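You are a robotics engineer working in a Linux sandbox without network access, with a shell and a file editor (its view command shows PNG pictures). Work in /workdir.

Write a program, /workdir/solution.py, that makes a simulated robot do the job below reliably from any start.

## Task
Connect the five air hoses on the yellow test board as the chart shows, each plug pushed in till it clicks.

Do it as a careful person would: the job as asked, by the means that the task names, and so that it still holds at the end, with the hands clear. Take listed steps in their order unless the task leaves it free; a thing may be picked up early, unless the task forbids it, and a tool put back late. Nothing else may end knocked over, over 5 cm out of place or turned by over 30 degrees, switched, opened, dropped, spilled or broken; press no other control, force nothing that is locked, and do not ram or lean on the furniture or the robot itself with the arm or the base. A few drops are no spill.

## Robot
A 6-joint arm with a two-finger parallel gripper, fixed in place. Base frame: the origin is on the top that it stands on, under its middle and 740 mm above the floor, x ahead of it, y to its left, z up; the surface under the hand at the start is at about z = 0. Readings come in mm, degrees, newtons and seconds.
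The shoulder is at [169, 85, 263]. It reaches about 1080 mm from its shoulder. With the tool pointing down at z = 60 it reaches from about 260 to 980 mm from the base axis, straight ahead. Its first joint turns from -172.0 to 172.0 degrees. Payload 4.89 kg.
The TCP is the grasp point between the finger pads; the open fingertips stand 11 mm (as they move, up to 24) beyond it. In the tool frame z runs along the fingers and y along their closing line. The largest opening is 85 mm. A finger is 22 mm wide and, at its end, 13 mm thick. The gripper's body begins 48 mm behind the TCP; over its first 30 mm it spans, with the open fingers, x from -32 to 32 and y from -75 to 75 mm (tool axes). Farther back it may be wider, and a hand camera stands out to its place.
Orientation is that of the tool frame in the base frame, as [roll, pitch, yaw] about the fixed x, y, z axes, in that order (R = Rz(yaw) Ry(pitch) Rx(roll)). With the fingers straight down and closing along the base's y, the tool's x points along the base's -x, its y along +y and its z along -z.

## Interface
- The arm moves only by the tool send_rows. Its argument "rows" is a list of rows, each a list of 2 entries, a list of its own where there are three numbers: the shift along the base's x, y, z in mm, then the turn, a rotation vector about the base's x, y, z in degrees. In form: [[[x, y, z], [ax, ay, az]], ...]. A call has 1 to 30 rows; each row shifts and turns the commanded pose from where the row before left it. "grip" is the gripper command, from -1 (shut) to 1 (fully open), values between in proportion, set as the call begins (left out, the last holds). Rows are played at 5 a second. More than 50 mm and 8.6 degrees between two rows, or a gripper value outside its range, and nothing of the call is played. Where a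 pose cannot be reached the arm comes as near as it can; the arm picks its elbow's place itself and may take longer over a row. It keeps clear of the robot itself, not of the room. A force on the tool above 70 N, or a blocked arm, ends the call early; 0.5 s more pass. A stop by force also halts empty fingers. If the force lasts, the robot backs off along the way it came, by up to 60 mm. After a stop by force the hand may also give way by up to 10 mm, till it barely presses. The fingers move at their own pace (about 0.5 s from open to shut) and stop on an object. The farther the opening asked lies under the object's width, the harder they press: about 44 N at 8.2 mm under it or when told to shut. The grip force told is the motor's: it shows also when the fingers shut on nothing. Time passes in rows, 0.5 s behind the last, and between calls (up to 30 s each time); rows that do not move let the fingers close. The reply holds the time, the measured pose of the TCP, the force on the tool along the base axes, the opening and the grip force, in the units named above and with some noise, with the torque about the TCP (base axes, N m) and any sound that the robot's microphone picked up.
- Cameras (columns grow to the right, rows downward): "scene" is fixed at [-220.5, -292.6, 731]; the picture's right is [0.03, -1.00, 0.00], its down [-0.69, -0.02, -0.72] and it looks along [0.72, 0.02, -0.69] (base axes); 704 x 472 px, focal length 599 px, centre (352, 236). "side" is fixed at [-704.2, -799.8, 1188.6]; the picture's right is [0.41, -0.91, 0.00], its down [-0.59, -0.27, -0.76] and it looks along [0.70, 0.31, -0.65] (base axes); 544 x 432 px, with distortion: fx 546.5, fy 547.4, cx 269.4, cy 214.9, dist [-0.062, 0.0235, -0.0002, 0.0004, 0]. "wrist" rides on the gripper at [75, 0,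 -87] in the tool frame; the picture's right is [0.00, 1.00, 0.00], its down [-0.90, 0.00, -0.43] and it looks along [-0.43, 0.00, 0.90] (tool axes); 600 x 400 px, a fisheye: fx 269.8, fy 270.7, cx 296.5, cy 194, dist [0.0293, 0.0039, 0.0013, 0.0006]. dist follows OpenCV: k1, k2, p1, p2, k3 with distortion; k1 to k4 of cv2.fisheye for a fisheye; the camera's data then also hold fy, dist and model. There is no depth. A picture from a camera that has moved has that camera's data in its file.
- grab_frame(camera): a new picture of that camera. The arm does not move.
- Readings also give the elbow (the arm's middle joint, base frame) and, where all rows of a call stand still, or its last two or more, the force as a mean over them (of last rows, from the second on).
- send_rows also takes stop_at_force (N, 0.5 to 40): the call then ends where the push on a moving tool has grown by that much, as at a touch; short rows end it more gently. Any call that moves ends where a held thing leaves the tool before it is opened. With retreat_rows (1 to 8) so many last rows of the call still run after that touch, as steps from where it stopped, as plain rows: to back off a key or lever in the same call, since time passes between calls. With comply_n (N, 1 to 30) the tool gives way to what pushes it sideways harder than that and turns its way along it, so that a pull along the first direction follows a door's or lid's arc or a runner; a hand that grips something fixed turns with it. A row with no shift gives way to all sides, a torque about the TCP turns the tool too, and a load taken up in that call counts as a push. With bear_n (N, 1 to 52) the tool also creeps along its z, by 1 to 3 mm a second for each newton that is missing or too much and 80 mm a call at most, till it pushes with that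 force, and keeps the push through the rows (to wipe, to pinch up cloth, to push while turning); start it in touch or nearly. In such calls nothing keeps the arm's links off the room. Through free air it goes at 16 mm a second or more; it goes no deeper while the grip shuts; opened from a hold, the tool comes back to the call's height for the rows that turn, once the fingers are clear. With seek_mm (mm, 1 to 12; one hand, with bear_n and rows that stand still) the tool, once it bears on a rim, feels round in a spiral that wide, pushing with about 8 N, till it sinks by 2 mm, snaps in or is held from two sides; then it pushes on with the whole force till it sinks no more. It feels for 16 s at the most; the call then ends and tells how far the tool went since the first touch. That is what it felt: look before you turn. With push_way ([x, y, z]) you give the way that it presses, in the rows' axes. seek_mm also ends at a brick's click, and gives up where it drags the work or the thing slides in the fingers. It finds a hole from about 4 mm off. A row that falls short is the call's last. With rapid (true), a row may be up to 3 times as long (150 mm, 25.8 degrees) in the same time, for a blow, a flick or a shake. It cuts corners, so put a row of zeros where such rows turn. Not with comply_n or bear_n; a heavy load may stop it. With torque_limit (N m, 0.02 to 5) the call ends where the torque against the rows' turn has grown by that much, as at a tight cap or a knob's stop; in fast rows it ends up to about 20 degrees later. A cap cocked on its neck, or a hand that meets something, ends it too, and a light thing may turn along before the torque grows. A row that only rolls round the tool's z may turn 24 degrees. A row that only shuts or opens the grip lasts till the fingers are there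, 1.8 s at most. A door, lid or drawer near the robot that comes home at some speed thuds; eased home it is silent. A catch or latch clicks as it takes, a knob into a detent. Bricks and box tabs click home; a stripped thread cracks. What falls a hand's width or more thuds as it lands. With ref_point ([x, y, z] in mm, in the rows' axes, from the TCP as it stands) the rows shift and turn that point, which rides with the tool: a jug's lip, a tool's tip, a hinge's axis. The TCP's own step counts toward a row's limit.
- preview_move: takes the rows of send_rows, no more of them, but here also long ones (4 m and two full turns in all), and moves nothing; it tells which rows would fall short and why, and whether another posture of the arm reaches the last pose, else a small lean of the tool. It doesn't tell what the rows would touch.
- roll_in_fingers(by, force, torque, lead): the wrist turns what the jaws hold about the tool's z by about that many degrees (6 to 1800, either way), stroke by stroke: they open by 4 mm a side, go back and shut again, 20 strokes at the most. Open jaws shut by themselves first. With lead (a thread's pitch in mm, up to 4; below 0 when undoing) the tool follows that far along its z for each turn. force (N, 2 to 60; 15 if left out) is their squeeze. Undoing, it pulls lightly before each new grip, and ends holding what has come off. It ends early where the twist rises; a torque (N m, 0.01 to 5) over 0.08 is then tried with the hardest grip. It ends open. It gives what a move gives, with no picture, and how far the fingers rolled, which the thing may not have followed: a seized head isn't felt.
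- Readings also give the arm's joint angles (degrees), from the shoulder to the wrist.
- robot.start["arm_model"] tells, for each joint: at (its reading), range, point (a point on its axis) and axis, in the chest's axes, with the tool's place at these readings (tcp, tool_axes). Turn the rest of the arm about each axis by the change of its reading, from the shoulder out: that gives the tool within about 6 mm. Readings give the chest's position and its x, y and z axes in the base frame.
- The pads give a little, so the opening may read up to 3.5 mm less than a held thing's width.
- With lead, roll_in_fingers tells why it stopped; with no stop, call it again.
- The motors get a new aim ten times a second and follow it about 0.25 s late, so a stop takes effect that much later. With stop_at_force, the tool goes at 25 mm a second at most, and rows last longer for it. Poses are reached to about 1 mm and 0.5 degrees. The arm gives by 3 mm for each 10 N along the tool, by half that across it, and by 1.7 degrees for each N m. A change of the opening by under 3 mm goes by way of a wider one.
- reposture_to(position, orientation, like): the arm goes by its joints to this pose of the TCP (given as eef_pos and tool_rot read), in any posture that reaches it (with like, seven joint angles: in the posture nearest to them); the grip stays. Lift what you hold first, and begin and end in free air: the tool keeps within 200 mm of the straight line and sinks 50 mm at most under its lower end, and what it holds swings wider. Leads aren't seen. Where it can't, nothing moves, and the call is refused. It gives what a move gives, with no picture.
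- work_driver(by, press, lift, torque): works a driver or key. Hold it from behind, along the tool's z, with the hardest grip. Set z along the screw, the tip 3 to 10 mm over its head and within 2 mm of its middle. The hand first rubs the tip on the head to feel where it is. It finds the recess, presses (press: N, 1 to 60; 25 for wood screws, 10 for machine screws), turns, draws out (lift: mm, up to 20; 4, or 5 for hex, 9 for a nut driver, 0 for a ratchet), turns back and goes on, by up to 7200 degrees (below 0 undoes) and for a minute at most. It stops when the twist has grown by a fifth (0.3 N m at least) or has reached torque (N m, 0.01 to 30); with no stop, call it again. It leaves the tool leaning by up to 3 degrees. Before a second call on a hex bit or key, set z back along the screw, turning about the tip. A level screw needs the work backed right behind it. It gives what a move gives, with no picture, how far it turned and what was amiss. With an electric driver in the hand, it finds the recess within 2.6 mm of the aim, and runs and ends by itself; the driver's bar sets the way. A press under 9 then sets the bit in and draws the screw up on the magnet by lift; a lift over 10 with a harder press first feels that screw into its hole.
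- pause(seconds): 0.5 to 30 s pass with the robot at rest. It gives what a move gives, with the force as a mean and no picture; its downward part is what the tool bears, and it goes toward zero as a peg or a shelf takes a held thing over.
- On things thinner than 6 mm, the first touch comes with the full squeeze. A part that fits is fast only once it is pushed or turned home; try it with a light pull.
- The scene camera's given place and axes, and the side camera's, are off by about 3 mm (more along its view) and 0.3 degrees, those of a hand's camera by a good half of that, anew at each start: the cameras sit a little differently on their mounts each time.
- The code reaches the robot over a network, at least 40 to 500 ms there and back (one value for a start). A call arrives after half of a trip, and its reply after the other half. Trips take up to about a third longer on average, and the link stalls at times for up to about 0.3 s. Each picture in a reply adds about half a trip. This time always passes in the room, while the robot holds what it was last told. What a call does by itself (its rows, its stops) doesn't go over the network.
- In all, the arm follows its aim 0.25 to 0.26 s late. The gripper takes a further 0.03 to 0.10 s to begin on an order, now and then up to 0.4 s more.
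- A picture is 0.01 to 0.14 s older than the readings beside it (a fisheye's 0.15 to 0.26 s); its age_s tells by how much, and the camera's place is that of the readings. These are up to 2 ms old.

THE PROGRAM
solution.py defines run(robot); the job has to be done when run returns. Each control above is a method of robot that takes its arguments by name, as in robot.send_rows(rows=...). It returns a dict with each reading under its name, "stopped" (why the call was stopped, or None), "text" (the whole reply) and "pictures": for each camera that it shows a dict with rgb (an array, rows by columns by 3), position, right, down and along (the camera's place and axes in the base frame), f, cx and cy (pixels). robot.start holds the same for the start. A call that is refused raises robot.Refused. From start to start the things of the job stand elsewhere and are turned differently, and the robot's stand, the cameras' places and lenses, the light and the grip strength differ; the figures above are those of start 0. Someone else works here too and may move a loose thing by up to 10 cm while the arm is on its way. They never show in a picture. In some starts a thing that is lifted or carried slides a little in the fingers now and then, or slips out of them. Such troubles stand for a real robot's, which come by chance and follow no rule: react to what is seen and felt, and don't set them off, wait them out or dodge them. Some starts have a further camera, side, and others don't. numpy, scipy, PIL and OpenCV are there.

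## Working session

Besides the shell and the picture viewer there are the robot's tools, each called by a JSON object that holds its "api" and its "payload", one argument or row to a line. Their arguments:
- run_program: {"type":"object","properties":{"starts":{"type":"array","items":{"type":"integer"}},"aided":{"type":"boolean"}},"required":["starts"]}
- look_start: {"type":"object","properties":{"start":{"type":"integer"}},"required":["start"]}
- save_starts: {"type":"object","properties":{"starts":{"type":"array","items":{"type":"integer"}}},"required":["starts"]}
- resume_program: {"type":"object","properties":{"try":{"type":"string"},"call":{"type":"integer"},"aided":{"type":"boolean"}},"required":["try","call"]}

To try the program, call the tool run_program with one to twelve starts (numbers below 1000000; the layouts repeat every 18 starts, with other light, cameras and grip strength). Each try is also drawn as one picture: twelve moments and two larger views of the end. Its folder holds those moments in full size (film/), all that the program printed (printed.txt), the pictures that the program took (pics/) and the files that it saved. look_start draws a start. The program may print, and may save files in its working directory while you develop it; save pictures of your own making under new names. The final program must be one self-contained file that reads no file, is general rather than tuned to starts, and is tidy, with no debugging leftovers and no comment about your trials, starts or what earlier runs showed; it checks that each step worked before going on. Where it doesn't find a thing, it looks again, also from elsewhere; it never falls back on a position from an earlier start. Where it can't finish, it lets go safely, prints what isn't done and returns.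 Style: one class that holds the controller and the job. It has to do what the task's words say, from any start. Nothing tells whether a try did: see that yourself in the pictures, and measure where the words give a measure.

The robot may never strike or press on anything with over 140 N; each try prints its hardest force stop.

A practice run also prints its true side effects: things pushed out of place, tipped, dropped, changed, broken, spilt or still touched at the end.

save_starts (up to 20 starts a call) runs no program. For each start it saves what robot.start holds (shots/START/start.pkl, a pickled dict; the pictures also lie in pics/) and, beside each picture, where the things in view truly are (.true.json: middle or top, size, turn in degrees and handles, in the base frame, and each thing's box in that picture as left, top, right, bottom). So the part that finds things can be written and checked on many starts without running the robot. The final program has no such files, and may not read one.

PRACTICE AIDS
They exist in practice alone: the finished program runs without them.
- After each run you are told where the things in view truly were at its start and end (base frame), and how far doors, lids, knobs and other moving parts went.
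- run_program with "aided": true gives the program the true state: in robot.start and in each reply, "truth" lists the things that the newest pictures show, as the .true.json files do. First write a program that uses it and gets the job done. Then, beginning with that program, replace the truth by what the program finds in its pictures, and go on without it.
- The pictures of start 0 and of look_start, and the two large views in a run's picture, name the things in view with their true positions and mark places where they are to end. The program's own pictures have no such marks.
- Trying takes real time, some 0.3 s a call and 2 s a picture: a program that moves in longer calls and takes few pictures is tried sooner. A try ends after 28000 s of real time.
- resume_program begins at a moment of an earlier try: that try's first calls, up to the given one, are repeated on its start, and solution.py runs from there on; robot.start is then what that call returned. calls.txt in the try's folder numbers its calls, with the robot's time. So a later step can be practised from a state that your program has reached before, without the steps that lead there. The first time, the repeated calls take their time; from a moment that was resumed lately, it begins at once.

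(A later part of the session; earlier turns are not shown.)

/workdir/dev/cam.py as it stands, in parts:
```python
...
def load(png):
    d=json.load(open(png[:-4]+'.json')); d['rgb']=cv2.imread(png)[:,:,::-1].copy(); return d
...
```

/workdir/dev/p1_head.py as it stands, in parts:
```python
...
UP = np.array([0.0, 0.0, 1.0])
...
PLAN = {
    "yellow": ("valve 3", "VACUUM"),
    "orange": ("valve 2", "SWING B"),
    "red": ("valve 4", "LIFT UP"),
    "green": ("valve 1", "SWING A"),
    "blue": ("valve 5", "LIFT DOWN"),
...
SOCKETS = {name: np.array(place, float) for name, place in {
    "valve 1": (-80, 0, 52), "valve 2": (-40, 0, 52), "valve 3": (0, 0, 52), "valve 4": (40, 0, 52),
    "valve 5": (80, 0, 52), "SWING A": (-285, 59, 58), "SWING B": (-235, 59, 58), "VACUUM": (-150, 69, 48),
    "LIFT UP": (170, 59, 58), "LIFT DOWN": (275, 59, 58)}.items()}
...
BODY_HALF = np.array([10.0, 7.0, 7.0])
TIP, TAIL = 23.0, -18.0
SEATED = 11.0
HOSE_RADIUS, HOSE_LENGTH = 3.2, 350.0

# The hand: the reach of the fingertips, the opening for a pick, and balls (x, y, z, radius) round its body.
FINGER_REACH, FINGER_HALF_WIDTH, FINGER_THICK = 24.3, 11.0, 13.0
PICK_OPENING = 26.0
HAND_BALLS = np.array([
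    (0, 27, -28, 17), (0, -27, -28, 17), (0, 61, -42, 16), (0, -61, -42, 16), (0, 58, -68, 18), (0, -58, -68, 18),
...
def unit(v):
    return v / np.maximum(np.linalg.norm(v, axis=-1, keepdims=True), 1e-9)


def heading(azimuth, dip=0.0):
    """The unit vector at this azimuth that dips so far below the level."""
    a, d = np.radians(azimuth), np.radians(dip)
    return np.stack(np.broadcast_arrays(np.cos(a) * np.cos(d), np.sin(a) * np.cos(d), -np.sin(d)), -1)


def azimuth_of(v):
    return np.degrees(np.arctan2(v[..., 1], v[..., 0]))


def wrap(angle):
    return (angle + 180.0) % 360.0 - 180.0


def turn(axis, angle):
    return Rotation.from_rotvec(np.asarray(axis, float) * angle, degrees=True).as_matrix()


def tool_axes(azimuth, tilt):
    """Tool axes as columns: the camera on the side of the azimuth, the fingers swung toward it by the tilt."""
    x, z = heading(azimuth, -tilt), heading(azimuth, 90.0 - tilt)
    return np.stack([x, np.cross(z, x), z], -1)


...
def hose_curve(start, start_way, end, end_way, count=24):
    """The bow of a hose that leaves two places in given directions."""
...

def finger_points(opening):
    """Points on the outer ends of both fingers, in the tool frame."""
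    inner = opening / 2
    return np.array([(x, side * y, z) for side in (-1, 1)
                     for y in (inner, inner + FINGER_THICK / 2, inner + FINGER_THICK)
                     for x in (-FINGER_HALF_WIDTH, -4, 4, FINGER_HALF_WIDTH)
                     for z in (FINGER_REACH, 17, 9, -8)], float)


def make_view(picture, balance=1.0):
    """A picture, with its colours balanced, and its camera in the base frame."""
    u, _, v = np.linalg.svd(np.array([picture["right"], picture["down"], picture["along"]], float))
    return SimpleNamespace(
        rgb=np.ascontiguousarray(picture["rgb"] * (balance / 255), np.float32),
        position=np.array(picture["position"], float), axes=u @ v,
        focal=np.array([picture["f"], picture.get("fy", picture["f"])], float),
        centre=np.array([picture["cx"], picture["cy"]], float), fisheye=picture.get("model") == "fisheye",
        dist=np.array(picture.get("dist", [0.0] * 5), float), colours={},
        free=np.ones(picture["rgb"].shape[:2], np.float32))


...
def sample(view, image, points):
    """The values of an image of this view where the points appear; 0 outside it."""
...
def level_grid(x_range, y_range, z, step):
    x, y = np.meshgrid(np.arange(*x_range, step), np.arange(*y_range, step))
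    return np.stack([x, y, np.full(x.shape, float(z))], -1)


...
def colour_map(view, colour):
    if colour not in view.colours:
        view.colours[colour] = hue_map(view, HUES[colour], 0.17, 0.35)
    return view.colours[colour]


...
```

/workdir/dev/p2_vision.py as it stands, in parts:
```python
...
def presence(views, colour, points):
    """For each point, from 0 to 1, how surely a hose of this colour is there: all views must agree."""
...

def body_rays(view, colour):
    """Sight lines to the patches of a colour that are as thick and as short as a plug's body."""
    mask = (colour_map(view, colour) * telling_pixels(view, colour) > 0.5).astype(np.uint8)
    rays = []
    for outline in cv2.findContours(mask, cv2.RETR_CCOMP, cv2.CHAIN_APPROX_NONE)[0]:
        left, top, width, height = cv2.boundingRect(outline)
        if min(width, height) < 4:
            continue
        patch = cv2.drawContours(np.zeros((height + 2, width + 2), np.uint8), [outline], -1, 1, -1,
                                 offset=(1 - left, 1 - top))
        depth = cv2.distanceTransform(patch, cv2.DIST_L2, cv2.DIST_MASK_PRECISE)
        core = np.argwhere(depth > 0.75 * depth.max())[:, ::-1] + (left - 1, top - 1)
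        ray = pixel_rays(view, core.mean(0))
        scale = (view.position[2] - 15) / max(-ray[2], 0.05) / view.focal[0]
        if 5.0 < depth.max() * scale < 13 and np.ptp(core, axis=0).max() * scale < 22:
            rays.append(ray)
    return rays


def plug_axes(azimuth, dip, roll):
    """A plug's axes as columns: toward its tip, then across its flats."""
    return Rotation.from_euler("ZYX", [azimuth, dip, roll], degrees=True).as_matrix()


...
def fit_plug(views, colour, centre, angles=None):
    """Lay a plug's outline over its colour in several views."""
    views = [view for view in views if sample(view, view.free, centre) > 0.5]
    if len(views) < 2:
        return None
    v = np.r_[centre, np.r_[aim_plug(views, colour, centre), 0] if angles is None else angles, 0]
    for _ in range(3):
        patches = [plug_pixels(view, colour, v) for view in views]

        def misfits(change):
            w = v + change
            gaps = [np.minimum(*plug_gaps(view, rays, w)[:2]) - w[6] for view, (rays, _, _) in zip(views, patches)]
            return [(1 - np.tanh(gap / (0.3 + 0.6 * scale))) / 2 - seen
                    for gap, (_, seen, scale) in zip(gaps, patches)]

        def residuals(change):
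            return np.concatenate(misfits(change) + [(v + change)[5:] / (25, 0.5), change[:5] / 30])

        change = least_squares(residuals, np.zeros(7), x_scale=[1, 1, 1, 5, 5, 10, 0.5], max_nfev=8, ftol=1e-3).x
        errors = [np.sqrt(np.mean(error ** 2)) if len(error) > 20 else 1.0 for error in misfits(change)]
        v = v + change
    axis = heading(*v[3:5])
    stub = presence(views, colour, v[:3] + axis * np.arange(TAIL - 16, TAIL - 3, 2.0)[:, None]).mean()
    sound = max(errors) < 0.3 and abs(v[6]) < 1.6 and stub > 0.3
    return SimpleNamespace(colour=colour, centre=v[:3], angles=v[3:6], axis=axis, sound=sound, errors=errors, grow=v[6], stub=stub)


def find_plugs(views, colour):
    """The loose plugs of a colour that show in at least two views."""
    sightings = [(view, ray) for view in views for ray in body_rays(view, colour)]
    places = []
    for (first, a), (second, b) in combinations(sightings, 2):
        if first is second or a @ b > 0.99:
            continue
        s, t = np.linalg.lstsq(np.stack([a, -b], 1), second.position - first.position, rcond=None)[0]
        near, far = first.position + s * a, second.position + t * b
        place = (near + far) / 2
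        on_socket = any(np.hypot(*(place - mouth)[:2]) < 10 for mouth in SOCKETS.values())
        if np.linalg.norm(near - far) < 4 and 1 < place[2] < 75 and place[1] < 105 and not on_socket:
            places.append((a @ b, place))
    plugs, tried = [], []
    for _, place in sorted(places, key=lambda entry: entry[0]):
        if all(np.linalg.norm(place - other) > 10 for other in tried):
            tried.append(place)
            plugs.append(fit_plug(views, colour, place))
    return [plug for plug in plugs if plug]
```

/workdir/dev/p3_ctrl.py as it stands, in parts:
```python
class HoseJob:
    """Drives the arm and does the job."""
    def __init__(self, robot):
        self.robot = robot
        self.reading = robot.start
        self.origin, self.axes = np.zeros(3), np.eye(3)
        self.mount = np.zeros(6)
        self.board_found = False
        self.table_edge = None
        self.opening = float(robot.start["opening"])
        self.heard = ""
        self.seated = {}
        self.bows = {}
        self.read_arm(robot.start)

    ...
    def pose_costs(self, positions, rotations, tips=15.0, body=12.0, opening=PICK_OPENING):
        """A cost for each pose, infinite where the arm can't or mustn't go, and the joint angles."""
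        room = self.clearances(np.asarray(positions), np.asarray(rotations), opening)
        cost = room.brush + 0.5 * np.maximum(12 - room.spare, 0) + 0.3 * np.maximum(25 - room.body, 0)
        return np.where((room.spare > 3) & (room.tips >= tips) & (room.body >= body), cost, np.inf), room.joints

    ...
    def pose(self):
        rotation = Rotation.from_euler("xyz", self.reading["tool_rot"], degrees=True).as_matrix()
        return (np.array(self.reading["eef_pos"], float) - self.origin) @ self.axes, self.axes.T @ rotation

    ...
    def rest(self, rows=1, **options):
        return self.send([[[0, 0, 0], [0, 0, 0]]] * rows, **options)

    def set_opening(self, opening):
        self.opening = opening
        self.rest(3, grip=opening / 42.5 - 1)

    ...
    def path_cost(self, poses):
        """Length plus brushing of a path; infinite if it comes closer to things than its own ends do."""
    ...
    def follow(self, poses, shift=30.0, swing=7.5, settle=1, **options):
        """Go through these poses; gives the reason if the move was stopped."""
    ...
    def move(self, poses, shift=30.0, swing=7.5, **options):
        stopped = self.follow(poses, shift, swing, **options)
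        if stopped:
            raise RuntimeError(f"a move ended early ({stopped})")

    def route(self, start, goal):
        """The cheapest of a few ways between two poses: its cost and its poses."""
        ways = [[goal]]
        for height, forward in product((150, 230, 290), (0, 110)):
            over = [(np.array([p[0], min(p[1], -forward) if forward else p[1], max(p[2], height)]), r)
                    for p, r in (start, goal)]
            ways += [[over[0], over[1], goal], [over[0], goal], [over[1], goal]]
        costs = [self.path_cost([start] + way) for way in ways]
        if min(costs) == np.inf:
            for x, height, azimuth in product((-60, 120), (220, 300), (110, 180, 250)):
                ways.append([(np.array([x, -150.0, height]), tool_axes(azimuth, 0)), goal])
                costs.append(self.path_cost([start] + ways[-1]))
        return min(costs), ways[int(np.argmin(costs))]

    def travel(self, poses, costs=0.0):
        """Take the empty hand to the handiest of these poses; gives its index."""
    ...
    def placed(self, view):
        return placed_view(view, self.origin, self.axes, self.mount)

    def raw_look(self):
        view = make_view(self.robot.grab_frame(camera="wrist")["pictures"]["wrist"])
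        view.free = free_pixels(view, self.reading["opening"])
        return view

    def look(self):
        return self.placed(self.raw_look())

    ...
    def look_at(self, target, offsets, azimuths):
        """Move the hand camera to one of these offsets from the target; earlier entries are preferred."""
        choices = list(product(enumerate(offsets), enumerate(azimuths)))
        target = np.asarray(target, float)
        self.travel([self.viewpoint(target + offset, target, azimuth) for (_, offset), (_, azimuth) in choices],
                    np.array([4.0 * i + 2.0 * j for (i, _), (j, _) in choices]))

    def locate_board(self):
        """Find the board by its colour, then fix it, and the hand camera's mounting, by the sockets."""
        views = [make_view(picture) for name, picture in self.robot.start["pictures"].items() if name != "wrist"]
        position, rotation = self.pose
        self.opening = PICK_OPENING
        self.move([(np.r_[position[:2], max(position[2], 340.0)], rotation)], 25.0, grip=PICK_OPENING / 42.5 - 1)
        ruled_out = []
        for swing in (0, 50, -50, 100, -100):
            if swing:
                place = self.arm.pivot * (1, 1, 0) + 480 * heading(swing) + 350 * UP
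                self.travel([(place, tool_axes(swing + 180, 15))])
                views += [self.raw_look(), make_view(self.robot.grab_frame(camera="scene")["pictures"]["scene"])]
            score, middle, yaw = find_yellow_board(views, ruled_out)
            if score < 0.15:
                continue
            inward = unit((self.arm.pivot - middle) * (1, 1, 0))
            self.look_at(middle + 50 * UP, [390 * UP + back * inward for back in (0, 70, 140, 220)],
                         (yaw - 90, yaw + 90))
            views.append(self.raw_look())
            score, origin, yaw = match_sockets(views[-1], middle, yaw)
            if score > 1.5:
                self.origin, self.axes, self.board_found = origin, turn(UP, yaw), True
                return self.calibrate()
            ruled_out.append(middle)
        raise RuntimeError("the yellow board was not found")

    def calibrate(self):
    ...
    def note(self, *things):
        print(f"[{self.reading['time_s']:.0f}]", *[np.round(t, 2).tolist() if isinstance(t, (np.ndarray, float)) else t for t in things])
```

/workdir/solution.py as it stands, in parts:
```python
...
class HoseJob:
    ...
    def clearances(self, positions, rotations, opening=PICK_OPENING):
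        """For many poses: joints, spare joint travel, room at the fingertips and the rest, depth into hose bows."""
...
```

```bash
cd /workdir/dev; python3 - <<'E'
s=open('p2_vision.py').read()
old=s[s.index("    stub = presence(views, colour"):s.index("def find_plugs")]
new='''    behind = v[:3] + axis * np.arange(TAIL - 16, TAIL - 3, 2.0)[:, None]
    stub = np.mean([sample(view, colour_map(view, colour), behind) for view in views])
    sound = max(errors) < 0.3 and abs(v[6]) < 2 and stub > 0.4
    return SimpleNamespace(colour=colour, centre=v[:3], angles=v[3:6], axis=axis, sound=sound, errors=errors, grow=v[6], stub=stub)


'''
s=s.replace(old,new)
s=s.replace("    return [plug for plug in plugs if plug]","    return [plug for plug in plugs if plug and plug.sound]")
open('p2_vision.py','w').write(s)

s=open('p3_ctrl.py').read()
s=s.replace('''        self.board_found = False
''','''        self.balance = 1.0
        self.board_found = False
''')
s=s.replace('''        self.seated = {}
        self.bows = {}
''','''        self.hold = None
        self.seated = {}
        self.bows = {}
        self.landings = {}
        self.refused = []
        self.shifted = []
''')
s=s.replace('''        view = make_view(self.robot.grab_frame(camera="wrist")["pictures"]["wrist"])
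''','''        reply = self.robot.grab_frame(camera="wrist")
        self.truth = reply.get("truth")
        self.heard += " " + str(reply.get("heard") or "")
        view = make_view(reply["pictures"]["wrist"], self.balance)
''')
s=s.replace('''                return self.calibrate()
''','''                table = sample(self.placed(views[-1]), views[-1].rgb, level_grid((-300, 300), (-200, -60), 0, 5))
                self.balance = 1 / np.median(table / (table.mean(-1, keepdims=True) + 1e-3), (0, 1))
                return self.calibrate()
''')
s=s.replace("product((150, 230, 290), (0, 110))","product((150, 240, 310), (0, 120))")
open('p3_ctrl.py','w').write(s)
E
cat > p4_job.py <<'E'

    def survey(self):
        """Three views of the table in front of the board, and one of the board."""
        stations = [((-140, -110, 0), -70), ((10, -110, 0), 30), ((0, 10, 30), -70), ((150, -110, 0), -70)]
        views = []
        for target, back in stations[::1 if self.pose[0][0] < 0 else -1]:
            self.look_at(target, [(side, back, height) for height in (340, 385) for side in (0, -60, 60)],
                         (270, 250, 290))
            views.append(self.look())
        if self.table_edge is None:
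            self.table_edge = find_table_edge(views)
            self.note("edge", self.table_edge)
        return views

    def close_views(self, place, azimuth):
        """Two views of a place from close by, from either side of this azimuth."""
        views = []
        for side in (1, -1):
            offsets = [side * across * heading(azimuth + 90) + along * heading(azimuth) + height * UP
                       for height in (175, 230, 290) for along in (0, 50, -50) for across in (90, 45)]
            self.look_at(place, offsets, azimuth + np.array([0, 20, -20, 45, -45, 90, -90]))
            views.append(self.look())
        return views

    # Taking a plug

    def plan_grasp(self, plug, views):
        """The best way to take a plug by its body, the fingers slanting along it from behind."""
        azimuth, dip = plug.angles[:2]
        centre = plug.centre
        if centre[2] < 11 and abs(dip) < 9:
            centre, dip = np.r_[centre[:2], BODY_HALF[2]], 0.0
        slants, lifts = np.array(list(product((42, 49, 35, 56, 28), (-2, -1, 0, 1, 1.5, 2, 3, 4.5, 6))), float).T
        rotations = tool_axes(np.full(len(slants), azimuth), 90 - slants - dip)
        ends = centre + 5 * heading(azimuth, dip) + lifts[:, None] * heading(azimuth, dip - 90)
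        positions = ends - FINGER_REACH * rotations[:, :, 2]
        costs = self.pose_costs(positions, rotations, tips=0.2, body=6.0)[0]
        costs += self.pose_costs(positions - BACK_OFF * rotations[:, :, 2], rotations)[0]
        costs += np.abs(slants - 42) / 5 + (lifts + 2) ** 2 / 6
        costs += 25 * sum(np.linalg.norm(centre - place) < 12 for place in self.refused)
        fingers = positions[:, None] + finger_points(PICK_OPENING, 3.0) @ rotations.transpose(0, 2, 1)
        fingers[..., 2] = np.maximum(fingers[..., 2] - 3, 3)
        touches = {colour: (presence(views, colour, fingers) > 0.5).sum(1) for colour in PLAN if colour != plug.colour}
        costs += 3 * np.sqrt(sum(touches.values()))
        best = int(np.argmin(costs))
        return SimpleNamespace(
            plug=plug, centre=centre, axis=heading(azimuth, dip), pose=(positions[best], rotations[best]),
            cost=costs[best], slant=slants[best], lift=lifts[best], touches={colour: int(n[best]) for colour, n in touches.items() if n[best]})

    def take(self, plug, views):
        """Grasp a plug that these close views show, after a last look on the way in."""
        grasp = self.plan_grasp(plug, views)
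        if grasp.cost == np.inf:
            self.refused.append(plug.centre)
            raise RuntimeError(f"the {plug.colour} plug can't be reached")
        position, rotation = grasp.pose
        self.travel([(position - BACK_OFF * rotation[:, 2], rotation)])
        views = views + [self.look()]
        again = fit_plug(views, plug.colour, plug.centre, plug.angles)
        self.tell(plug); self.tell(again)
        self.keep("take", plug=again, views=views)
        if not again or not again.sound or np.linalg.norm(again.centre - plug.centre) > 5:
            self.refused.append(plug.centre)
            raise RuntimeError(f"the {plug.colour} plug is not where it was seen")
        grasp = self.plan_grasp(again, views)
        self.note("grasp", grasp.cost, grasp.slant, grasp.lift, grasp.touches)
        if grasp.cost == np.inf:
            self.refused.append(plug.centre)
            raise RuntimeError(f"the {plug.colour} plug can't be reached")
        self.close_on(plug.colour, grasp.centre, grasp.axis, grasp.pose)

    def close_on(self, colour, centre, axis, pose):
        """Slide the open fingers over a plug's body, feeling for things in the way, and shut them."""
        position, rotation = pose
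        self.move([(position - 22 * rotation[:, 2], rotation)], 15.0, settle=2)
        if self.follow([pose], 3.0, stop_at_force=5.0):
            self.note("touch", (self.pose[0] - position) @ rotation)
            self.move([(self.pose[0] - 1.5 * rotation[:, 2], rotation)])
        short = (position - self.pose[0]) @ rotation[:, 2]
        if short < 5:
            self.rest(4, grip=-1.0)
        self.note("closed", short, self.reading["opening"], self.reading["grasp_force"], self.reading["force"])
        if not 11 < self.reading["opening"] < 18.5:
            self.refused.append(centre)
            raise RuntimeError(f"the fingers did not get the {colour} plug")
        position, rotation = self.pose
        self.opening = 2 * BODY_HALF[1]
        self.hold = SimpleNamespace(colour=colour, place=(centre - position) @ rotation * (1, 0, 1),
                                    slant=np.degrees(np.arctan2(axis @ rotation[:, 0], axis @ rotation[:, 2])))
        self.note("hold", self.hold.place, self.hold.slant)

    def held_pose(self, centre, azimuth, dip):
        """The tool pose that has the held plug at this place, dipping so far, the camera toward the azimuth."""
        hold = self.hold or USUAL_HOLD
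        rotation = tool_axes(azimuth, 90 - hold.slant - dip)
        return centre - rotation @ hold.place, rotation

    def held_plug(self):
        """The middle and the axis of the held plug."""
        position, rotation = self.pose
        slant = np.radians(self.hold.slant)
        return position + rotation @ self.hold.place, rotation @ (np.sin(slant), 0, np.cos(slant))

    def release(self):
        """Open the fingers and draw them back off the plug."""
        self.hold = None
        self.set_opening(PICK_OPENING)
        position, rotation = self.pose
        self.move([(position - BACK_OFF * rotation[:, 2], rotation)], 12.0)

    # Carrying

    def hang_pose(self, spot, azimuth, height):
        """The pose in which the free end of the held hose hangs over a spot."""
        return self.held_pose(np.r_[spot[:2], height] + HANG_REACH * heading(azimuth), azimuth, HANG_DIP)

    def carry_hanging(self, far_end, spot, azimuth, then):
        """Peel the held hose up from over its far end, bring that end over a spot, and go on to further poses."""
        centre, axis = self.held_plug()
        position, rotation = self.pose
        facing = azimuth_of(rotation[:, 0])
        first = facing + np.clip(wrap(azimuth_of(centre - far_end) - facing), -40, 40)
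        ways = []
        for height, whole, start in product((345, 310), (0, 360, -360), (0, 0.4, 0.8)):
            last = first + wrap(azimuth - first) + whole
            if abs(last - first) < 330:
                steps = np.linspace(0, 1, 3 + int(abs(last - first) / 25))
                way = [self.hang_pose(far_end + (start + (1 - start) * t) * (spot - far_end),
                                      first + t * (last - first), height) for t in steps]
                lifted = [(position + 45 * UP, rotation)]
                outward = sum(max(-np.sin(np.radians(first + t * (last - first))), 0) for t in steps)
                ways.append((self.path_cost(lifted + way + then) + 15 * start + (345 - height) / 10 + 3 * outward,
                             lifted, way))
        cost, lifted, way = min(ways, key=lambda entry: entry[0])
        self.note("hang way", cost, len(way), way[0][0], way[-1][0])
        if cost == np.inf:
            raise RuntimeError("no clear way to carry the hose")
        self.move(lifted, 10.0, settle=0)
        self.move(way, 20.0, 6.0, settle=2)
        self.film()
        self.move(then, 15.0, 5.0, settle=2)

    def carry_round(self, anchor, goal):
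        """Swing the held plug round the front of its hose's seated end to a pose."""
        centre, axis = self.held_plug()
        position, rotation = self.pose
        end = goal[0] + goal[1] @ self.hold.place
        bearings = [wrap(azimuth_of(place - anchor) + 90) - 90 for place in (centre, end)]
        radii = [np.linalg.norm((place - anchor)[:2]) for place in (centre, end)]
        facings = azimuth_of(rotation[:, 0]), azimuth_of(goal[1][:, 0])
        dip = np.degrees(np.arcsin(-axis[2]))
        lifted = [(position + 35 * UP, rotation)]
        ways = []
        for height, bulge in product((125, 160, 200), (0, -40, 30)):
            way = []
            for t in np.linspace(0, 1, 7)[1:]:
                radius = min(np.interp(t, (0, 1), radii) + bulge * np.sin(np.pi * t), 265)
                place = np.r_[anchor[:2], height] + radius * heading(np.interp(t, (0, 1), bearings))
                way.append(self.held_pose(place, facings[0] + t * wrap(facings[1] - facings[0]),
                                          np.interp(t, (0, 0.8), (dip, 90))))
            ways.append((self.path_cost(lifted + way + [goal]) + abs(bulge) / 20, way))
        cost, way = min(ways, key=lambda entry: entry[0])
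        self.note("round way", cost, way[0][0])
        if cost == np.inf:
            raise RuntimeError("no clear way to carry the plug")
        self.move(lifted, 10.0, settle=0)
        self.move(way + [goal], 18.0, 6.0, settle=2)

    # Plugging in

    def socket_pose(self, socket, azimuth, depth):
        """The tool pose that has the held plug upright, its tip so deep in a socket."""
        return self.held_pose(SOCKETS[socket] + (TIP - depth) * UP, azimuth, 90.0)

    def plan_push(self, socket, trailing, roll=None):
        """The cost and azimuth of the best stance for pushing a plug in whose hose trails this way."""
        azimuths = np.arange(130.0, 411.0, 10.0)
        positions, rotations = self.socket_pose(socket, azimuths, TIP - SEATED)
        opening = self.opening if self.hold else 2 * BODY_HALF[1]
        costs, joints = self.pose_costs(positions, rotations, tips=-3.0, body=5.0, opening=opening)
        costs += self.pose_costs(positions + 40 * UP, rotations)[0] / 2
        costs += self.pose_costs(positions - BACK_OFF * rotations[:, :, 2], rotations)[0] / 2
        apart = np.abs(wrap(azimuths - trailing))
        costs += np.maximum(85 - apart, 0) ** 2 / 200 + np.abs(azimuths - 270) / 30
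        if roll is not None:
            costs += np.maximum(np.abs(joints[:, 5] - roll) - 130, 0)
        return costs.min(), azimuths[costs.argmin()]

    def plan_landing(self, colour, views):
        """Which socket gets the first plug, and where the other plug is set down for its turn."""
        plans = []
        for (first, second), bearing in product((PLAN[colour], PLAN[colour][::-1]), range(195, 346, 10)):
            spot = SOCKETS[first] * (1, 1, 0) + LANDING_REACH * heading(bearing)
            if not self.table_edge + 55 < spot[1] < -95:
                continue
            poses = [self.held_pose(spot + 17 * UP, bearing, 42.0), self.hang_pose(spot, bearing + 180, 310)]
            costs, joints = self.pose_costs([p for p, _ in poses], [r for _, r in poses], tips=0.0)
            margin = [self.held_pose(spot + 40 * heading(bearing + swing) + 17 * UP, bearing + swing / 4, 42.0)
                      for swing in (-90, 0, 90)]
            costs = costs.sum() + np.minimum(self.pose_costs(*zip(*margin), tips=0.0)[0], 8).sum()
            push_cost, azimuth = self.plan_push(first, bearing, joints[1, 5])
            costs += push_cost + self.plan_push(second, azimuth_of(SOCKETS[first] - SOCKETS[second]), joints[0, 5])[0]
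            around = level_grid((-36, 37), (-36, 37), 4, 3) + spot
            costs += 20 * sum(presence(views, other, around).mean() for other in PLAN if other != colour)
            costs += max(self.table_edge + 90 - spot[1], 0) / 10
            plans.append((costs, first, spot, float(bearing), azimuth))
        return min(plans, key=lambda plan: plan[0])

    def push_in(self, socket, azimuth):
        """Push the held plug into a socket till it clicks, and let go of it."""
        self.check_hold()
        mouth = SOCKETS[socket]

        def depth():
            return mouth[2] + TIP - self.held_plug()[0][2]

        self.heard = ""
        self.move([self.socket_pose(socket, azimuth, -4.0)], 5.0, settle=2)
        stopped = self.follow([self.socket_pose(socket, azimuth, 6.0)], 1.5, stop_at_force=4.0)
        self.note("push 1", stopped, depth(), self.held_plug()[0] - mouth, self.reading["force"], self.heard)
        if stopped and depth() < 4.5:
            self.rest(5, bear_n=14, seek_mm=6, push_way=[0, 0, -1])
            self.note("seek", self.reading["stopped"], depth(), self.held_plug()[0] - mouth, self.reading["force"], self.heard)
        if "snap" not in self.heard:
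            position, rotation = self.pose
            stopped = self.follow([(position - (19 - depth()) * UP, rotation)], 1.0, stop_at_force=14.0)
            self.note("push 2", stopped, depth(), self.held_plug()[0] - mouth, self.reading["force"], self.heard)
        if "snap" not in self.heard:
            raise RuntimeError(f"the plug did not click into {socket}")
        self.seated[socket] = self.hold.colour
        self.release()
        self.film()

    def check_hold(self):
        view = self.look()
        self.keep("hold", views=[view], pose=self.pose, hold=self.hold)
        c, a = self.held_plug()
        self.tell(SimpleNamespace(colour=self.hold.colour, centre=c, axis=a, angles=np.array([azimuth_of(self.pose[1][:, 0]), 90, 0]), errors=[], grow=0., stub=0.))

    # The job

    def first_plug(self, colour):
        views = self.survey()
        plugs = find_plugs(views, colour)
        self.keep("survey", views=views)
        grasps = sorted((self.plan_grasp(plug, views) for plug in plugs), key=lambda grasp: grasp.cost)
        self.note(colour, [(g.centre.round().tolist(), round(g.cost, 1), g.touches) for g in grasps])
        if not grasps or grasps[0].cost == np.inf:
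            raise RuntimeError(f"no {colour} plug can be taken")
        plug = grasps[0].plug
        far_end = grasps[1].centre if len(grasps) == 2 else plug.centre - 370 * heading(plug.angles[0])
        close = self.close_views(plug.centre, plug.angles[0])
        self.take(self.find_near(close, colour, plug.centre, 25), close)
        cost, socket, spot, bearing, azimuth = self.plan_landing(colour, views)
        self.note("landing", cost, socket, spot, bearing, azimuth)
        self.carry_hanging(far_end, spot, bearing + 180,
                           [self.hang_pose(spot, bearing + 180, 255), self.socket_pose(socket, azimuth, -45.0),
                            self.socket_pose(socket, azimuth, -18.0)])
        self.landings[colour] = spot, bearing
        self.push_in(socket, azimuth)
        self.bows[colour] = hose_curve(SOCKETS[socket] + (SEATED - TAIL) * UP, UP, spot + 30 * UP, -heading(bearing, 42))

    def find_near(self, views, colour, place, reach):
        plugs = [plug for plug in find_plugs(views, colour) if np.linalg.norm(plug.centre - place) < reach]
        if not plugs:
            self.keep("lost", views=views, colour=colour, place=place)
            self.refused.append(place)
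            raise RuntimeError(f"the {colour} plug was not seen from close by")
        return min(plugs, key=lambda plug: np.linalg.norm(plug.centre - place))

    def second_plug(self, colour):
        first, second = sorted(PLAN[colour], key=lambda socket: socket not in self.seated)
        spot, bearing = self.landings.pop(colour)
        views = self.close_views(spot + 15 * UP, bearing)
        plug = self.find_near(views, colour, spot, 150)
        self.note("landed", plug.centre - spot, plug.angles, np.linalg.norm((plug.centre - SOCKETS[first])[:2]))
        del self.bows[colour]
        self.take(plug, views)
        cost, azimuth = self.plan_push(second, azimuth_of(SOCKETS[first] - SOCKETS[second]), self.reading["joint angles"][-1])
        self.note("second push", cost, azimuth)
        self.carry_round(SOCKETS[first], self.socket_pose(second, azimuth, -18.0))
        self.push_in(second, azimuth)
        self.bows[colour] = hose_curve(SOCKETS[first] + (SEATED - TAIL) * UP, UP, SOCKETS[second] + (SEATED - TAIL) * UP, UP)

    def work(self):
        self.locate_board()
        for colour in PLAN:
            self.first_plug(colour)
            self.second_plug(colour)

    # DEV
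    def film(self):
        pass

    def keep(self, tag, **things):
        import pickle, gzip
        if "views" in things:
            things["views"] = [SimpleNamespace(**{**vars(v), "colours": {}, "rgb": np.round(v.rgb / self.balance * 255).astype(np.uint8), "free": v.free > 0.5}) for v in things["views"]]
        self.kept = getattr(self, "kept", 0) + 1
        state = {k: v for k, v in vars(self).items() if k not in ("robot", "reading")}
        pickle.dump((things, state), gzip.open(f"k{self.reading['time_s']:04.0f}_{tag}.pkl", "wb", 1))

    def tell(self, plug):
        if plug is None:
            return self.note("plug None")
        off = None
        if self.truth:
            T = [(np.array(t["centre"]) - self.origin) @ self.axes for t in self.truth if t["name"] == plug.colour + " hose plug"]
            H = [(np.array(c) - self.origin) @ self.axes for t in self.truth if t["name"] == plug.colour + " air hose" for c in t["corners"]]
            if T:
                q = min(T, key=lambda q: np.linalg.norm(q - plug.centre))
                A = plug_axes(*plug.angles[:2], 0)
                off = (q - plug.centre) @ A - (2.5, 0, 0)
                if H:
                    d = unit(q - min(H, key=lambda h: np.linalg.norm(h - q))) @ A
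                    off = np.r_[off, np.degrees(d[1:])]
        self.note(" plug", plug.centre.round(1), plug.angles.round(), np.array(plug.errors), plug.grow, plug.stub, "true off", None if off is None else off.round(1))
E
python3 - <<'E'
s=open('/workdir/dev/p1_head.py').read()
s=s.replace('''PICK_OPENING = 26.0
''','''PICK_OPENING, BACK_OFF = 26.0, 55.0
USUAL_HOLD = SimpleNamespace(place=np.array([-1.9, 0.0, 19.2]), slant=42.0)
''')
s=s.replace('''HOSE_RADIUS, HOSE_LENGTH = 3.2, 350.0
''','''HOSE_RADIUS, HOSE_LENGTH = 3.2, 350.0
# The free end of a hose hangs so far behind a plug that dips so much, and rests so far from a seated plug.
HANG_REACH, HANG_DIP, LANDING_REACH = 160.0, 48.0, 250.0
''')
old=s[s.index("def finger_points"):s.index("def make_view")]
new='''def finger_points(opening, step=8.0):
    """Points in the outer ends of both fingers, in the tool frame."""
    def span(start, end):
        return np.linspace(start, end, 1 + int(np.ceil(abs(end - start) / step)))

    return np.array([(x, side * y, z) for side in (-1, 1) for y in span(opening / 2, opening / 2 + FINGER_THICK)
                     for x in span(-FINGER_HALF_WIDTH, FINGER_HALF_WIDTH) for z in span(FINGER_REACH, 1.0)])


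'''
s=s.replace(old,new)
open('/workdir/dev/p1_head.py','w').write(s)
s=open('/workdir/dev/p2_vision.py').read()
s=s.replace('''def body_rays(view, colour):''','''def find_table_edge(views):
    """The y at which the table's colour ends in front of the board."""
    grid = level_grid((-200, 200), (-60, -420), 0, 4)[...]
    return 0


def body_rays(view, colour):''')
s=s.replace('''    grid = level_grid((-200, 200), (-60, -420), 0, 4)[...]
    return 0
''','''    grid = level_grid((-200, 200), (-400, -60), 0, 4)
    rows = np.median([np.median(sample(view, view.rgb, grid), 1) for view in views], 0)
    tints = rows / (rows.mean(1, keepdims=True) + 1e-3)
    jumps = np.linalg.norm(tints[2:] - tints[:-2], axis=1) + np.linalg.norm(rows[2:] - rows[:-2], axis=1)
    return float(grid[1 + jumps.argmax(), 0, 1])
''')
open('/workdir/dev/p2_vision.py','w').write(s)
E
cat > t_main.py <<'E'


def run(robot):
    HoseJob(robot).work()
E
cat > build.sh <<'E'
cd /workdir/dev; cat p1_head.py p2_vision.py p3_ctrl.py p4_job.py ${1:-t_main.py} > ../solution.py; python3 -m pyflakes ../solution.py 2>/dev/null; python3 -c "import ast;ast.parse(open('../solution.py').read())"
E
sh build.sh
cat > o3.py <<'E'
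import sys; sys.path.insert(0,'..')
from solution import *
import pickle,time,json,glob
np.set_printoptions(precision=1,suppress=True)
for run in sys.argv[1:]:
    d=pickle.load(open(run+'/survey.pkl','rb')); n=int(run.split('start')[1])%18
    st=pickle.load(open(f'../shots/{n}/start.pkl','rb'))
    g=level_grid((-200,200),(-220,-70),0,4); v=d['V'][1]
    px=sample(v,v.rgb.astype(np.float32),g).reshape(-1,3); tab=np.median(px/px.mean(1,keepdims=True),0)
    for v in d['V']: v.rgb=(v.rgb/tab/255).astype(np.float32)
    j=HoseJob(SimpleNamespace(start=st)); j.origin,j.axes,j.mount,j.board_found=d['origin'],d['axes'],d['mount'],True
    j.table_edge=find_table_edge(d['V']); print(n,'edge',j.table_edge)
    for c in PLAN:
        P=find_plugs(d['V'],c); t=time.time()
        for p in P:
            g=j.plan_grasp(p,d['V']); print('  ',c,p.centre,round(g.cost,1),g.slant,g.lift,g.touches,'%.1fs'%(time.time()-t))
        t=time.time(); L=j.plan_landing(c,d['V']); a,b=PLAN[c]; s2=b if L[1]==a else a
        print('     land',L,j.plan_push(s2,azimuth_of(SOCKETS[L[1]]-SOCKETS[s2])),'%.1fs'%(time.time()-t))
        j.seated[a]=j.seated[b]=c; j.bows[c]=hose_curve(SOCKETS[a]+29*UP,UP,SOCKETS[b]+29*UP,UP)
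E
python3 o3.py ../runs/009_start* | sed 's/np.float64//g'
```

```text
0 edge -300.0
   yellow [  91.5 -179.9   10.8] 34.5 42.0 1.5 {'blue': 117} 0.1s
   yellow [-285.3 -190.7   10. ] 2.0 42.0 1.5 {} 0.2s
     land ((4.577168555177096), 'valve 3', array([-204.8, -143.4,    0. ]), 215.0, (360.0)) ((0.8040190949571833), (260.0)) 0.9s
   orange [-128.6 -227.2   10.4] 17.3 42.0 1.5 {'blue': 26} 0.1s
   orange [ 247.7 -203.1   10. ] 2.0 42.0 1.5 {} 0.3s
     land ((26.0674565762742), 'valve 2', array([ 103.4, -204.8,    0. ]), 305.0, (220.0)) ((10.796271112897738), (250.0)) 1.2s
   red [-146.6 -165.5    8.9] 37.7 56.0 3.0 {'yellow': 103} 0.1s
   red [211.7 -65.4   9.8] 141.5 56.0 6.0 {'yellow': 4} 0.2s
     land ((4.0198462463060585), 'valve 4', array([-164.8, -143.4,    0. ]), 215.0, (360.0)) ((0.6666666666666666), (290.0)) 1.2s
   green [ 142.1 -117.2   10.8] 25.5 49.0 1.0 {} 0.1s
   green [-221.5  -33.3   18.7] 4.1 49.0 0.0 {} 0.2s
     land ((inf), 'valve 1', array([-306.6, -105.7,    0. ]), 205.0, (220.0)) ((inf), (130.0)) 1.5s
   blue [22.9 27.1  6.5] inf 42.0 -2.0 {'orange': 30} 0.1s
   blue [ 175.6 -195.6    9.5] 31.2 56.0 1.5 {'orange': 77} 0.2s
   blue [-200.3 -198.5   11.8] 32.3 42.0 0.0 {'yellow': 111} 0.3s
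     land ((11.974710303966765), 'valve 5', array([-146.6, -105.7,    0. ]), 205.0, (360.0)) ((0.35014984460851767), (280.0)) 1.7s
2 edge -296.0
   yellow [  69.9 -177.7    9.4] inf 42.0 -2.0 {} 0.1s
   yellow [-287.2  -57.4    8.5] 16.4 56.0 6.0 {} 0.2s
     land ((6.8858720756062715), 'valve 3', array([ 105.7, -226.6,    0. ]), 295.0, (220.0)) ((1.670545294306343), (260.0)) 0.9s
   orange [211.5 -98.2   9.5] 34.5 49.0 1.0 {'blue': 111} 0.1s
     land ((13.913111650327508), 'valve 2', array([  65.7, -226.6,    0. ]), 295.0, (220.0)) ((5.3373286748971385), (280.0)) 1.1s
   red [149.1 -56.    8.3] 57.6 56.0 6.0 {} 0.1s
   red [-183.3 -203.7    8.7] 2.0 42.0 1.5 {} 0.2s
     land ((3.924185722195941), 'LIFT UP', array([ 313.4, -145.8,    0. ]), 305.0, (230.0)) ((1.8939954870679356), (310.0)) 1.2s
   green [ -73.5 -126.4   15.7] 40.4 56.0 4.5 {'yellow': 24, 'orange': 7, 'red': 73} 0.1s
     land ((inf), 'valve 1', array([-306.6, -105.7,    0. ]), 205.0, (230.0)) ((inf), (130.0)) 1.4s
   blue [-95.5 -54.8  15.3] inf 42.0 -2.0 {'orange': 2} 0.1s
   blue [ 266.2 -143.2    8.7] 22.7 56.0 0.0 {} 0.4s
     land ((10.87542438684172), 'LIFT DOWN', array([ 380.7, -167.6,    0. ]), 295.0, (230.0)) ((2.983363680472689), (310.0)) 1.7s
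4 edge -300.0
   yellow [ 140.  -102.9   19.3] inf 42.0 -2.0 {'red': 65} 0.1s
   yellow [-236.2 -126.     6.6] 2.0 42.0 1.5 {} 0.2s
     land ((5.187198618606498), 'valve 3', array([ 143.4, -204.8,    0. ]), 305.0, (220.0)) ((0.8040190949571833), (260.0)) 1.1s
   orange [ -72.7 -254.5    7.9] 55.5 42.0 1.5 {'blue': 318} 0.1s
   orange [ 295.3 -164.7    7.3] 2.1 42.0 1.5 {} 0.2s
     land ((2.9394347724927896), 'valve 2', array([ 103.4, -204.8,    0. ]), 305.0, (220.0)) ((0.35014984460851767), (260.0)) 1.1s
   red [ 168.8 -152.9    8.5] 69.0 56.0 6.0 {'green': 95} 0.1s
     land ((13.420402946481579), 'LIFT UP', array([ 191.8, -190. ,    0. ]), 275.0, (220.0)) ((1.8939954870679356), (310.0)) 1.2s
   green [ 147.2 -166.     8.7] inf 42.0 -2.0 {'orange': 20, 'red': 23} 0.1s
   green [-221.   -80.3    7.8] 2.2 42.0 1.5 {} 0.2s
     land ((6.073432319778883), 'valve 1', array([  63.4, -204.8,    0. ]), 305.0, (220.0)) ((1.3168506505896926), (260.0)) 1.6s
   blue [22.1 30.7  1.6] inf 42.0 -2.0 {} 0.2s
   blue [-222.6 -179.6    8. ] 2.0 42.0 1.5 {} 0.3s
     land ((111.59451841098468), 'valve 5', array([ 223.4, -204.8,    0. ]), 305.0, (310.0)) ((7.844389508214318), (260.0)) 1.7s
```

```bash
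cd /workdir/dev; cat > o4.py <<'E'
import sys; sys.path.insert(0,'..')
from solution import *
import pickle
np.set_printoptions(precision=0,suppress=True,linewidth=220)
def job(run):
    d=pickle.load(open(run+'/survey.pkl','rb')); n=int(run.split('start')[1])%18
    st=pickle.load(open(f'../shots/{n}/start.pkl','rb'))
    j=HoseJob(SimpleNamespace(start=st)); j.origin,j.axes,j.mount,j.board_found=d['origin'],d['axes'],d['mount'],True
    return j
if __name__=='__main__':
  for run,sock,cols in (('../runs/009_start0','SWING A',['yellow','orange']),('../runs/009_start2','SWING A',['yellow','orange']),('../runs/009_start4','LIFT DOWN',['red'])):
    j=job(run)
    for c in cols:
        a,b=PLAN[c]; j.seated[a]=j.seated[b]=c; j.bows[c]=hose_curve(SOCKETS[a]+29*UP,UP,SOCKETS[b]+29*UP,UP)
    az=np.arange(180.,391,10); P,R=j.socket_pose(sock,az,12)
    print(run,sock); print('az   ',az)
    for nm,PP,op in (('seat',P,14),('up',P+40*UP,26),('back',P-55*R[:,:,2],26)):
        r=j.clearances(PP,R,op); print(nm,'spare',r.spare); print('  tips',r.tips); print('  body',r.body); print('  brush',r.brush)
        if nm=='seat': print('  q',r.joints[[3,9,12,15]])
E
python3 o4.py
```

```text
../runs/009_start0 SWING A
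az    [180. 190. 200. 210. 220. 230. 240. 250. 260. 270. 280. 290. 300. 310. 320. 330. 340. 350. 360. 370. 380. 390.]
seat spare [-15. -14. -12.  -8.  -5.  -2.  -1.  -2.  -3.  -5.  -3.  -0.   3.   6.   9.  12.  16.  15.  14.  13.  10.   8.]
  tips [1. 1. 1. 1. 1. 1. 1. 1. 1. 1. 1. 1. 1. 1. 1. 1. 1. 1. 1. 1. 1. 1.]
  body [ -60.  -84. -101.  -59.  -59.  -38.  -22.  -22.   -8.   -4.   -4.   -4.   -1.   -1.   -1.   -1.   -1.   -1.    2.   -1.   -5.  -21.]
  brush [ 51.  75.  17.   0.   0.   0.   0.   0.   0.   0.   0.   0.   2.   7.  13.  29.  65. 106.  95.  41.  19.  15.]
  q [[-154.  -47.  172.   83.   93.  177.]
 [ -90.    2.  154.  114.   90. -180.]
 [ -70.    7.  149.  114.   97.  172.]
 [ -53.    8.  148.  116.  105.  163.]]
up spare [-5. -3. -4. -2. -3. -1. -1. -2. -3. -5. -3. -0.  3.  6.  9. 12. 16. 17. 16. 15. 13. 10.]
  tips [24. 20. 18. 16. 14. 13. 13. 13. 14. 16. 15. 15. 15. 16. 19. 21. 22. 24. 27. 24. 22. 21.]
  body [-48. -67. -90. -68. -51. -39. -19.   1.  20.  27.  30.  33.  37.  39.  39.  39.  34.  24.  16.  10.   6.  -3.]
  brush [12. 12.  0.  0.  0.  0.  0.  0.  0.  0.  0.  3. 11. 15. 12. 18. 30. 42. 44. 21. 13. 14.]
back spare [-7. -5. -3. -3. -3. -2. -2. -2. -3. -5. -3. -1.  2.  4.  7. 11. 14. 17. 21. 20. 18. 16.]
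  tips [-1. -4. -4. -4. -4. -4. -2.  2.  8. 16. 22. 20. 15. 10. 10. 10. 10. 10. 10. 10. 10. 10.]
  body [-64. -83. -68. -50. -38. -14.  10.  26.  26.  28.  33.  38.  40.  40.  40.  40.  40.  30.  17.   4.  -6. -20.]
  brush [ 0.  0.  0.  0.  0.  0.  0.  0.  0.  0.  0.  0.  0.  0.  2. 14. 42. 64. 47. 16. 10.  2.]
../runs/009_start2 SWING A
az    [180. 190. 200. 210. 220. 230. 240. 250. 260. 270. 280. 290. 300. 310. 320. 330. 340. 350. 360. 370. 380. 390.]
seat spare [-105. -102.  -86.  -40.  -20.  -13.  -10.   -8.   -6.   -2.    3.    7.   10.    7.    4.    1.   -3.   -4.    0.    4.    8.   13.]
  tips [1. 1. 1. 1. 1. 1. 1. 1. 1. 1. 1. 1. 1. 1. 1. 1. 1. 1. 1. 1. 1. 1.]
  body [ -90.  -89.  -96. -117. -145. -129. -111.  -62.  -64.  -31.   -4.    0.   -1.   -1.   -1.   -1.   -1.   -1.    2.   -1.   -5.  -15.]
  brush [  0.   0.   0.   0.   0.   0.   0.   0.   0.   0.   0.   0.   2.   7.  13.  29.  65. 106.  95.  41.  19.  15.]
  q [[   9. -135.  168.   14.   51. -117.]
 [  27.  -10.  166.  117.   72. -159.]
 [  50.    4.  153.  117.   77. -165.]
 [  68.   10.  144.  112.   85. -174.]]
up spare [-76. -74. -60. -23.  -8.  -3.  -1.  -2.  -1.   2.   6.  10.  10.   7.   4.   1.  -3.  -4.   0.   4.   8.  13.]
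  tips [33. 31. 28. 25. 24. 22. 19. 19. 17. 16. 15. 15. 15. 16. 19. 21. 22. 24. 27. 24. 22. 21.]
  body [ -87.  -84.  -82. -143.  -92.  -71.  -92.  -69.  -26.  -24.    3.   34.   39.   39.   39.   39.   34.   24.   16.   10.    6.   -3.]
  brush [ 0.  0.  0.  0.  0.  0.  0.  0.  0.  0.  0.  3. 11. 15. 12. 18. 30. 42. 44. 21. 13. 14.]
back spare [-74. -75. -76.  -6.  -4.  -2.  -0.  -2.   1.   5.   9.  10.   8.   6.   3.   0.  -3.  -4.  -0.   3.   7.  11.]
  tips [ 8.  4.  2.  2.  3.  5.  9. 15. 22. 27. 24. 20. 15. 10. 10. 10. 10. 10. 10. 10. 10. 10.]
  body [-85. -86. -89. -89. -67. -60. -91. -57. -28.  -8.  28.  40.  40.  40.  40.  40.  40.  30.  17.   4.  -6. -20.]
  brush [ 0.  0.  0.  0.  0.  0.  0.  0.  0.  0.  0.  0.  0.  0.  2. 14. 42. 64. 47. 16. 10.  2.]
../runs/009_start4 LIFT DOWN
az    [180. 190. 200. 210. 220. 230. 240. 250. 260. 270. 280. 290. 300. 310. 320. 330. 340. 350. 360. 370. 380. 390.]
seat spare [ 45.  46.  46.  46.  43.  38.  32.  22.   6. -14. -14. -14. -14. -14. -14. -14. -14. -14. -14. -14. -14. -14.]
  tips [1. 1. 1. 1. 1. 1. 1. 1. 1. 1. 1. 1. 1. 1. 1. 1. 1. 1. 1. 1. 1. 1.]
  body [  5.  13.  19.  19.  14.  10.  10.  14.  24.  28.  28.  28.  28.  28.  28.  28.  22.  13.   5.  -1.  -5. -15.]
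  brush [101. 131.  89.  20.   0.   0.   0.   0.   0.   0.   0.   0.   0.   0.   0.   0.   0.   0.   0.   0.   0.   0.]
  q [[  -3.   66.   60.  163.   69.  -26.]
 [  -8.   89.    0.   82.   48. -101.]
 [  -6.   87.    0.   59.   57. -134.]
 [  -2.   87.    0.   48.   72. -159.]]
up spare [ 47.  48.  48.  46.  43.  38.  32.  22.   6. -14. -14. -14. -14. -14. -14. -14. -14. -14. -14. -14. -14. -14.]
  tips [39. 39. 39. 39. 39. 39. 39. 39. 39. 39. 39. 39. 39. 39. 39. 39. 39. 39. 39. 39. 39. 39.]
  body [16. 24. 32. 39. 39. 39. 41. 46. 50. 50. 50. 62. 68. 68. 56. 44. 34. 24. 16. 10.  6. -3.]
  brush [23. 34. 15.  0.  0.  0.  0.  0.  0.  0.  0.  0.  0.  0.  0.  0.  0.  0.  0.  0.  0.  0.]
back spare [ 53.  54.  54.  50.  43.  37.  33.  28.  10. -14. -14. -14. -14. -14. -14. -14. -14. -14. -14. -14. -14. -14.]
  tips [39. 36. 33. 33. 38. 39. 39. 39. 39. 39. 39. 39. 39. 39. 39. 39. 39. 39. 39. 39. 37. 30.]
  body [ 17.  30.  39.  40.  40.  40.  41.  51.  51.  66.  69.  69.  69.  69.  69.  62.  46.  30.  17.   4.  -6. -20.]
  brush [63. 82. 36.  8.  8.  0.  0.  0.  0.  0.  0.  0.  0.  0.  0.  0.  0.  0.  0.  0.  0.  0.]
```

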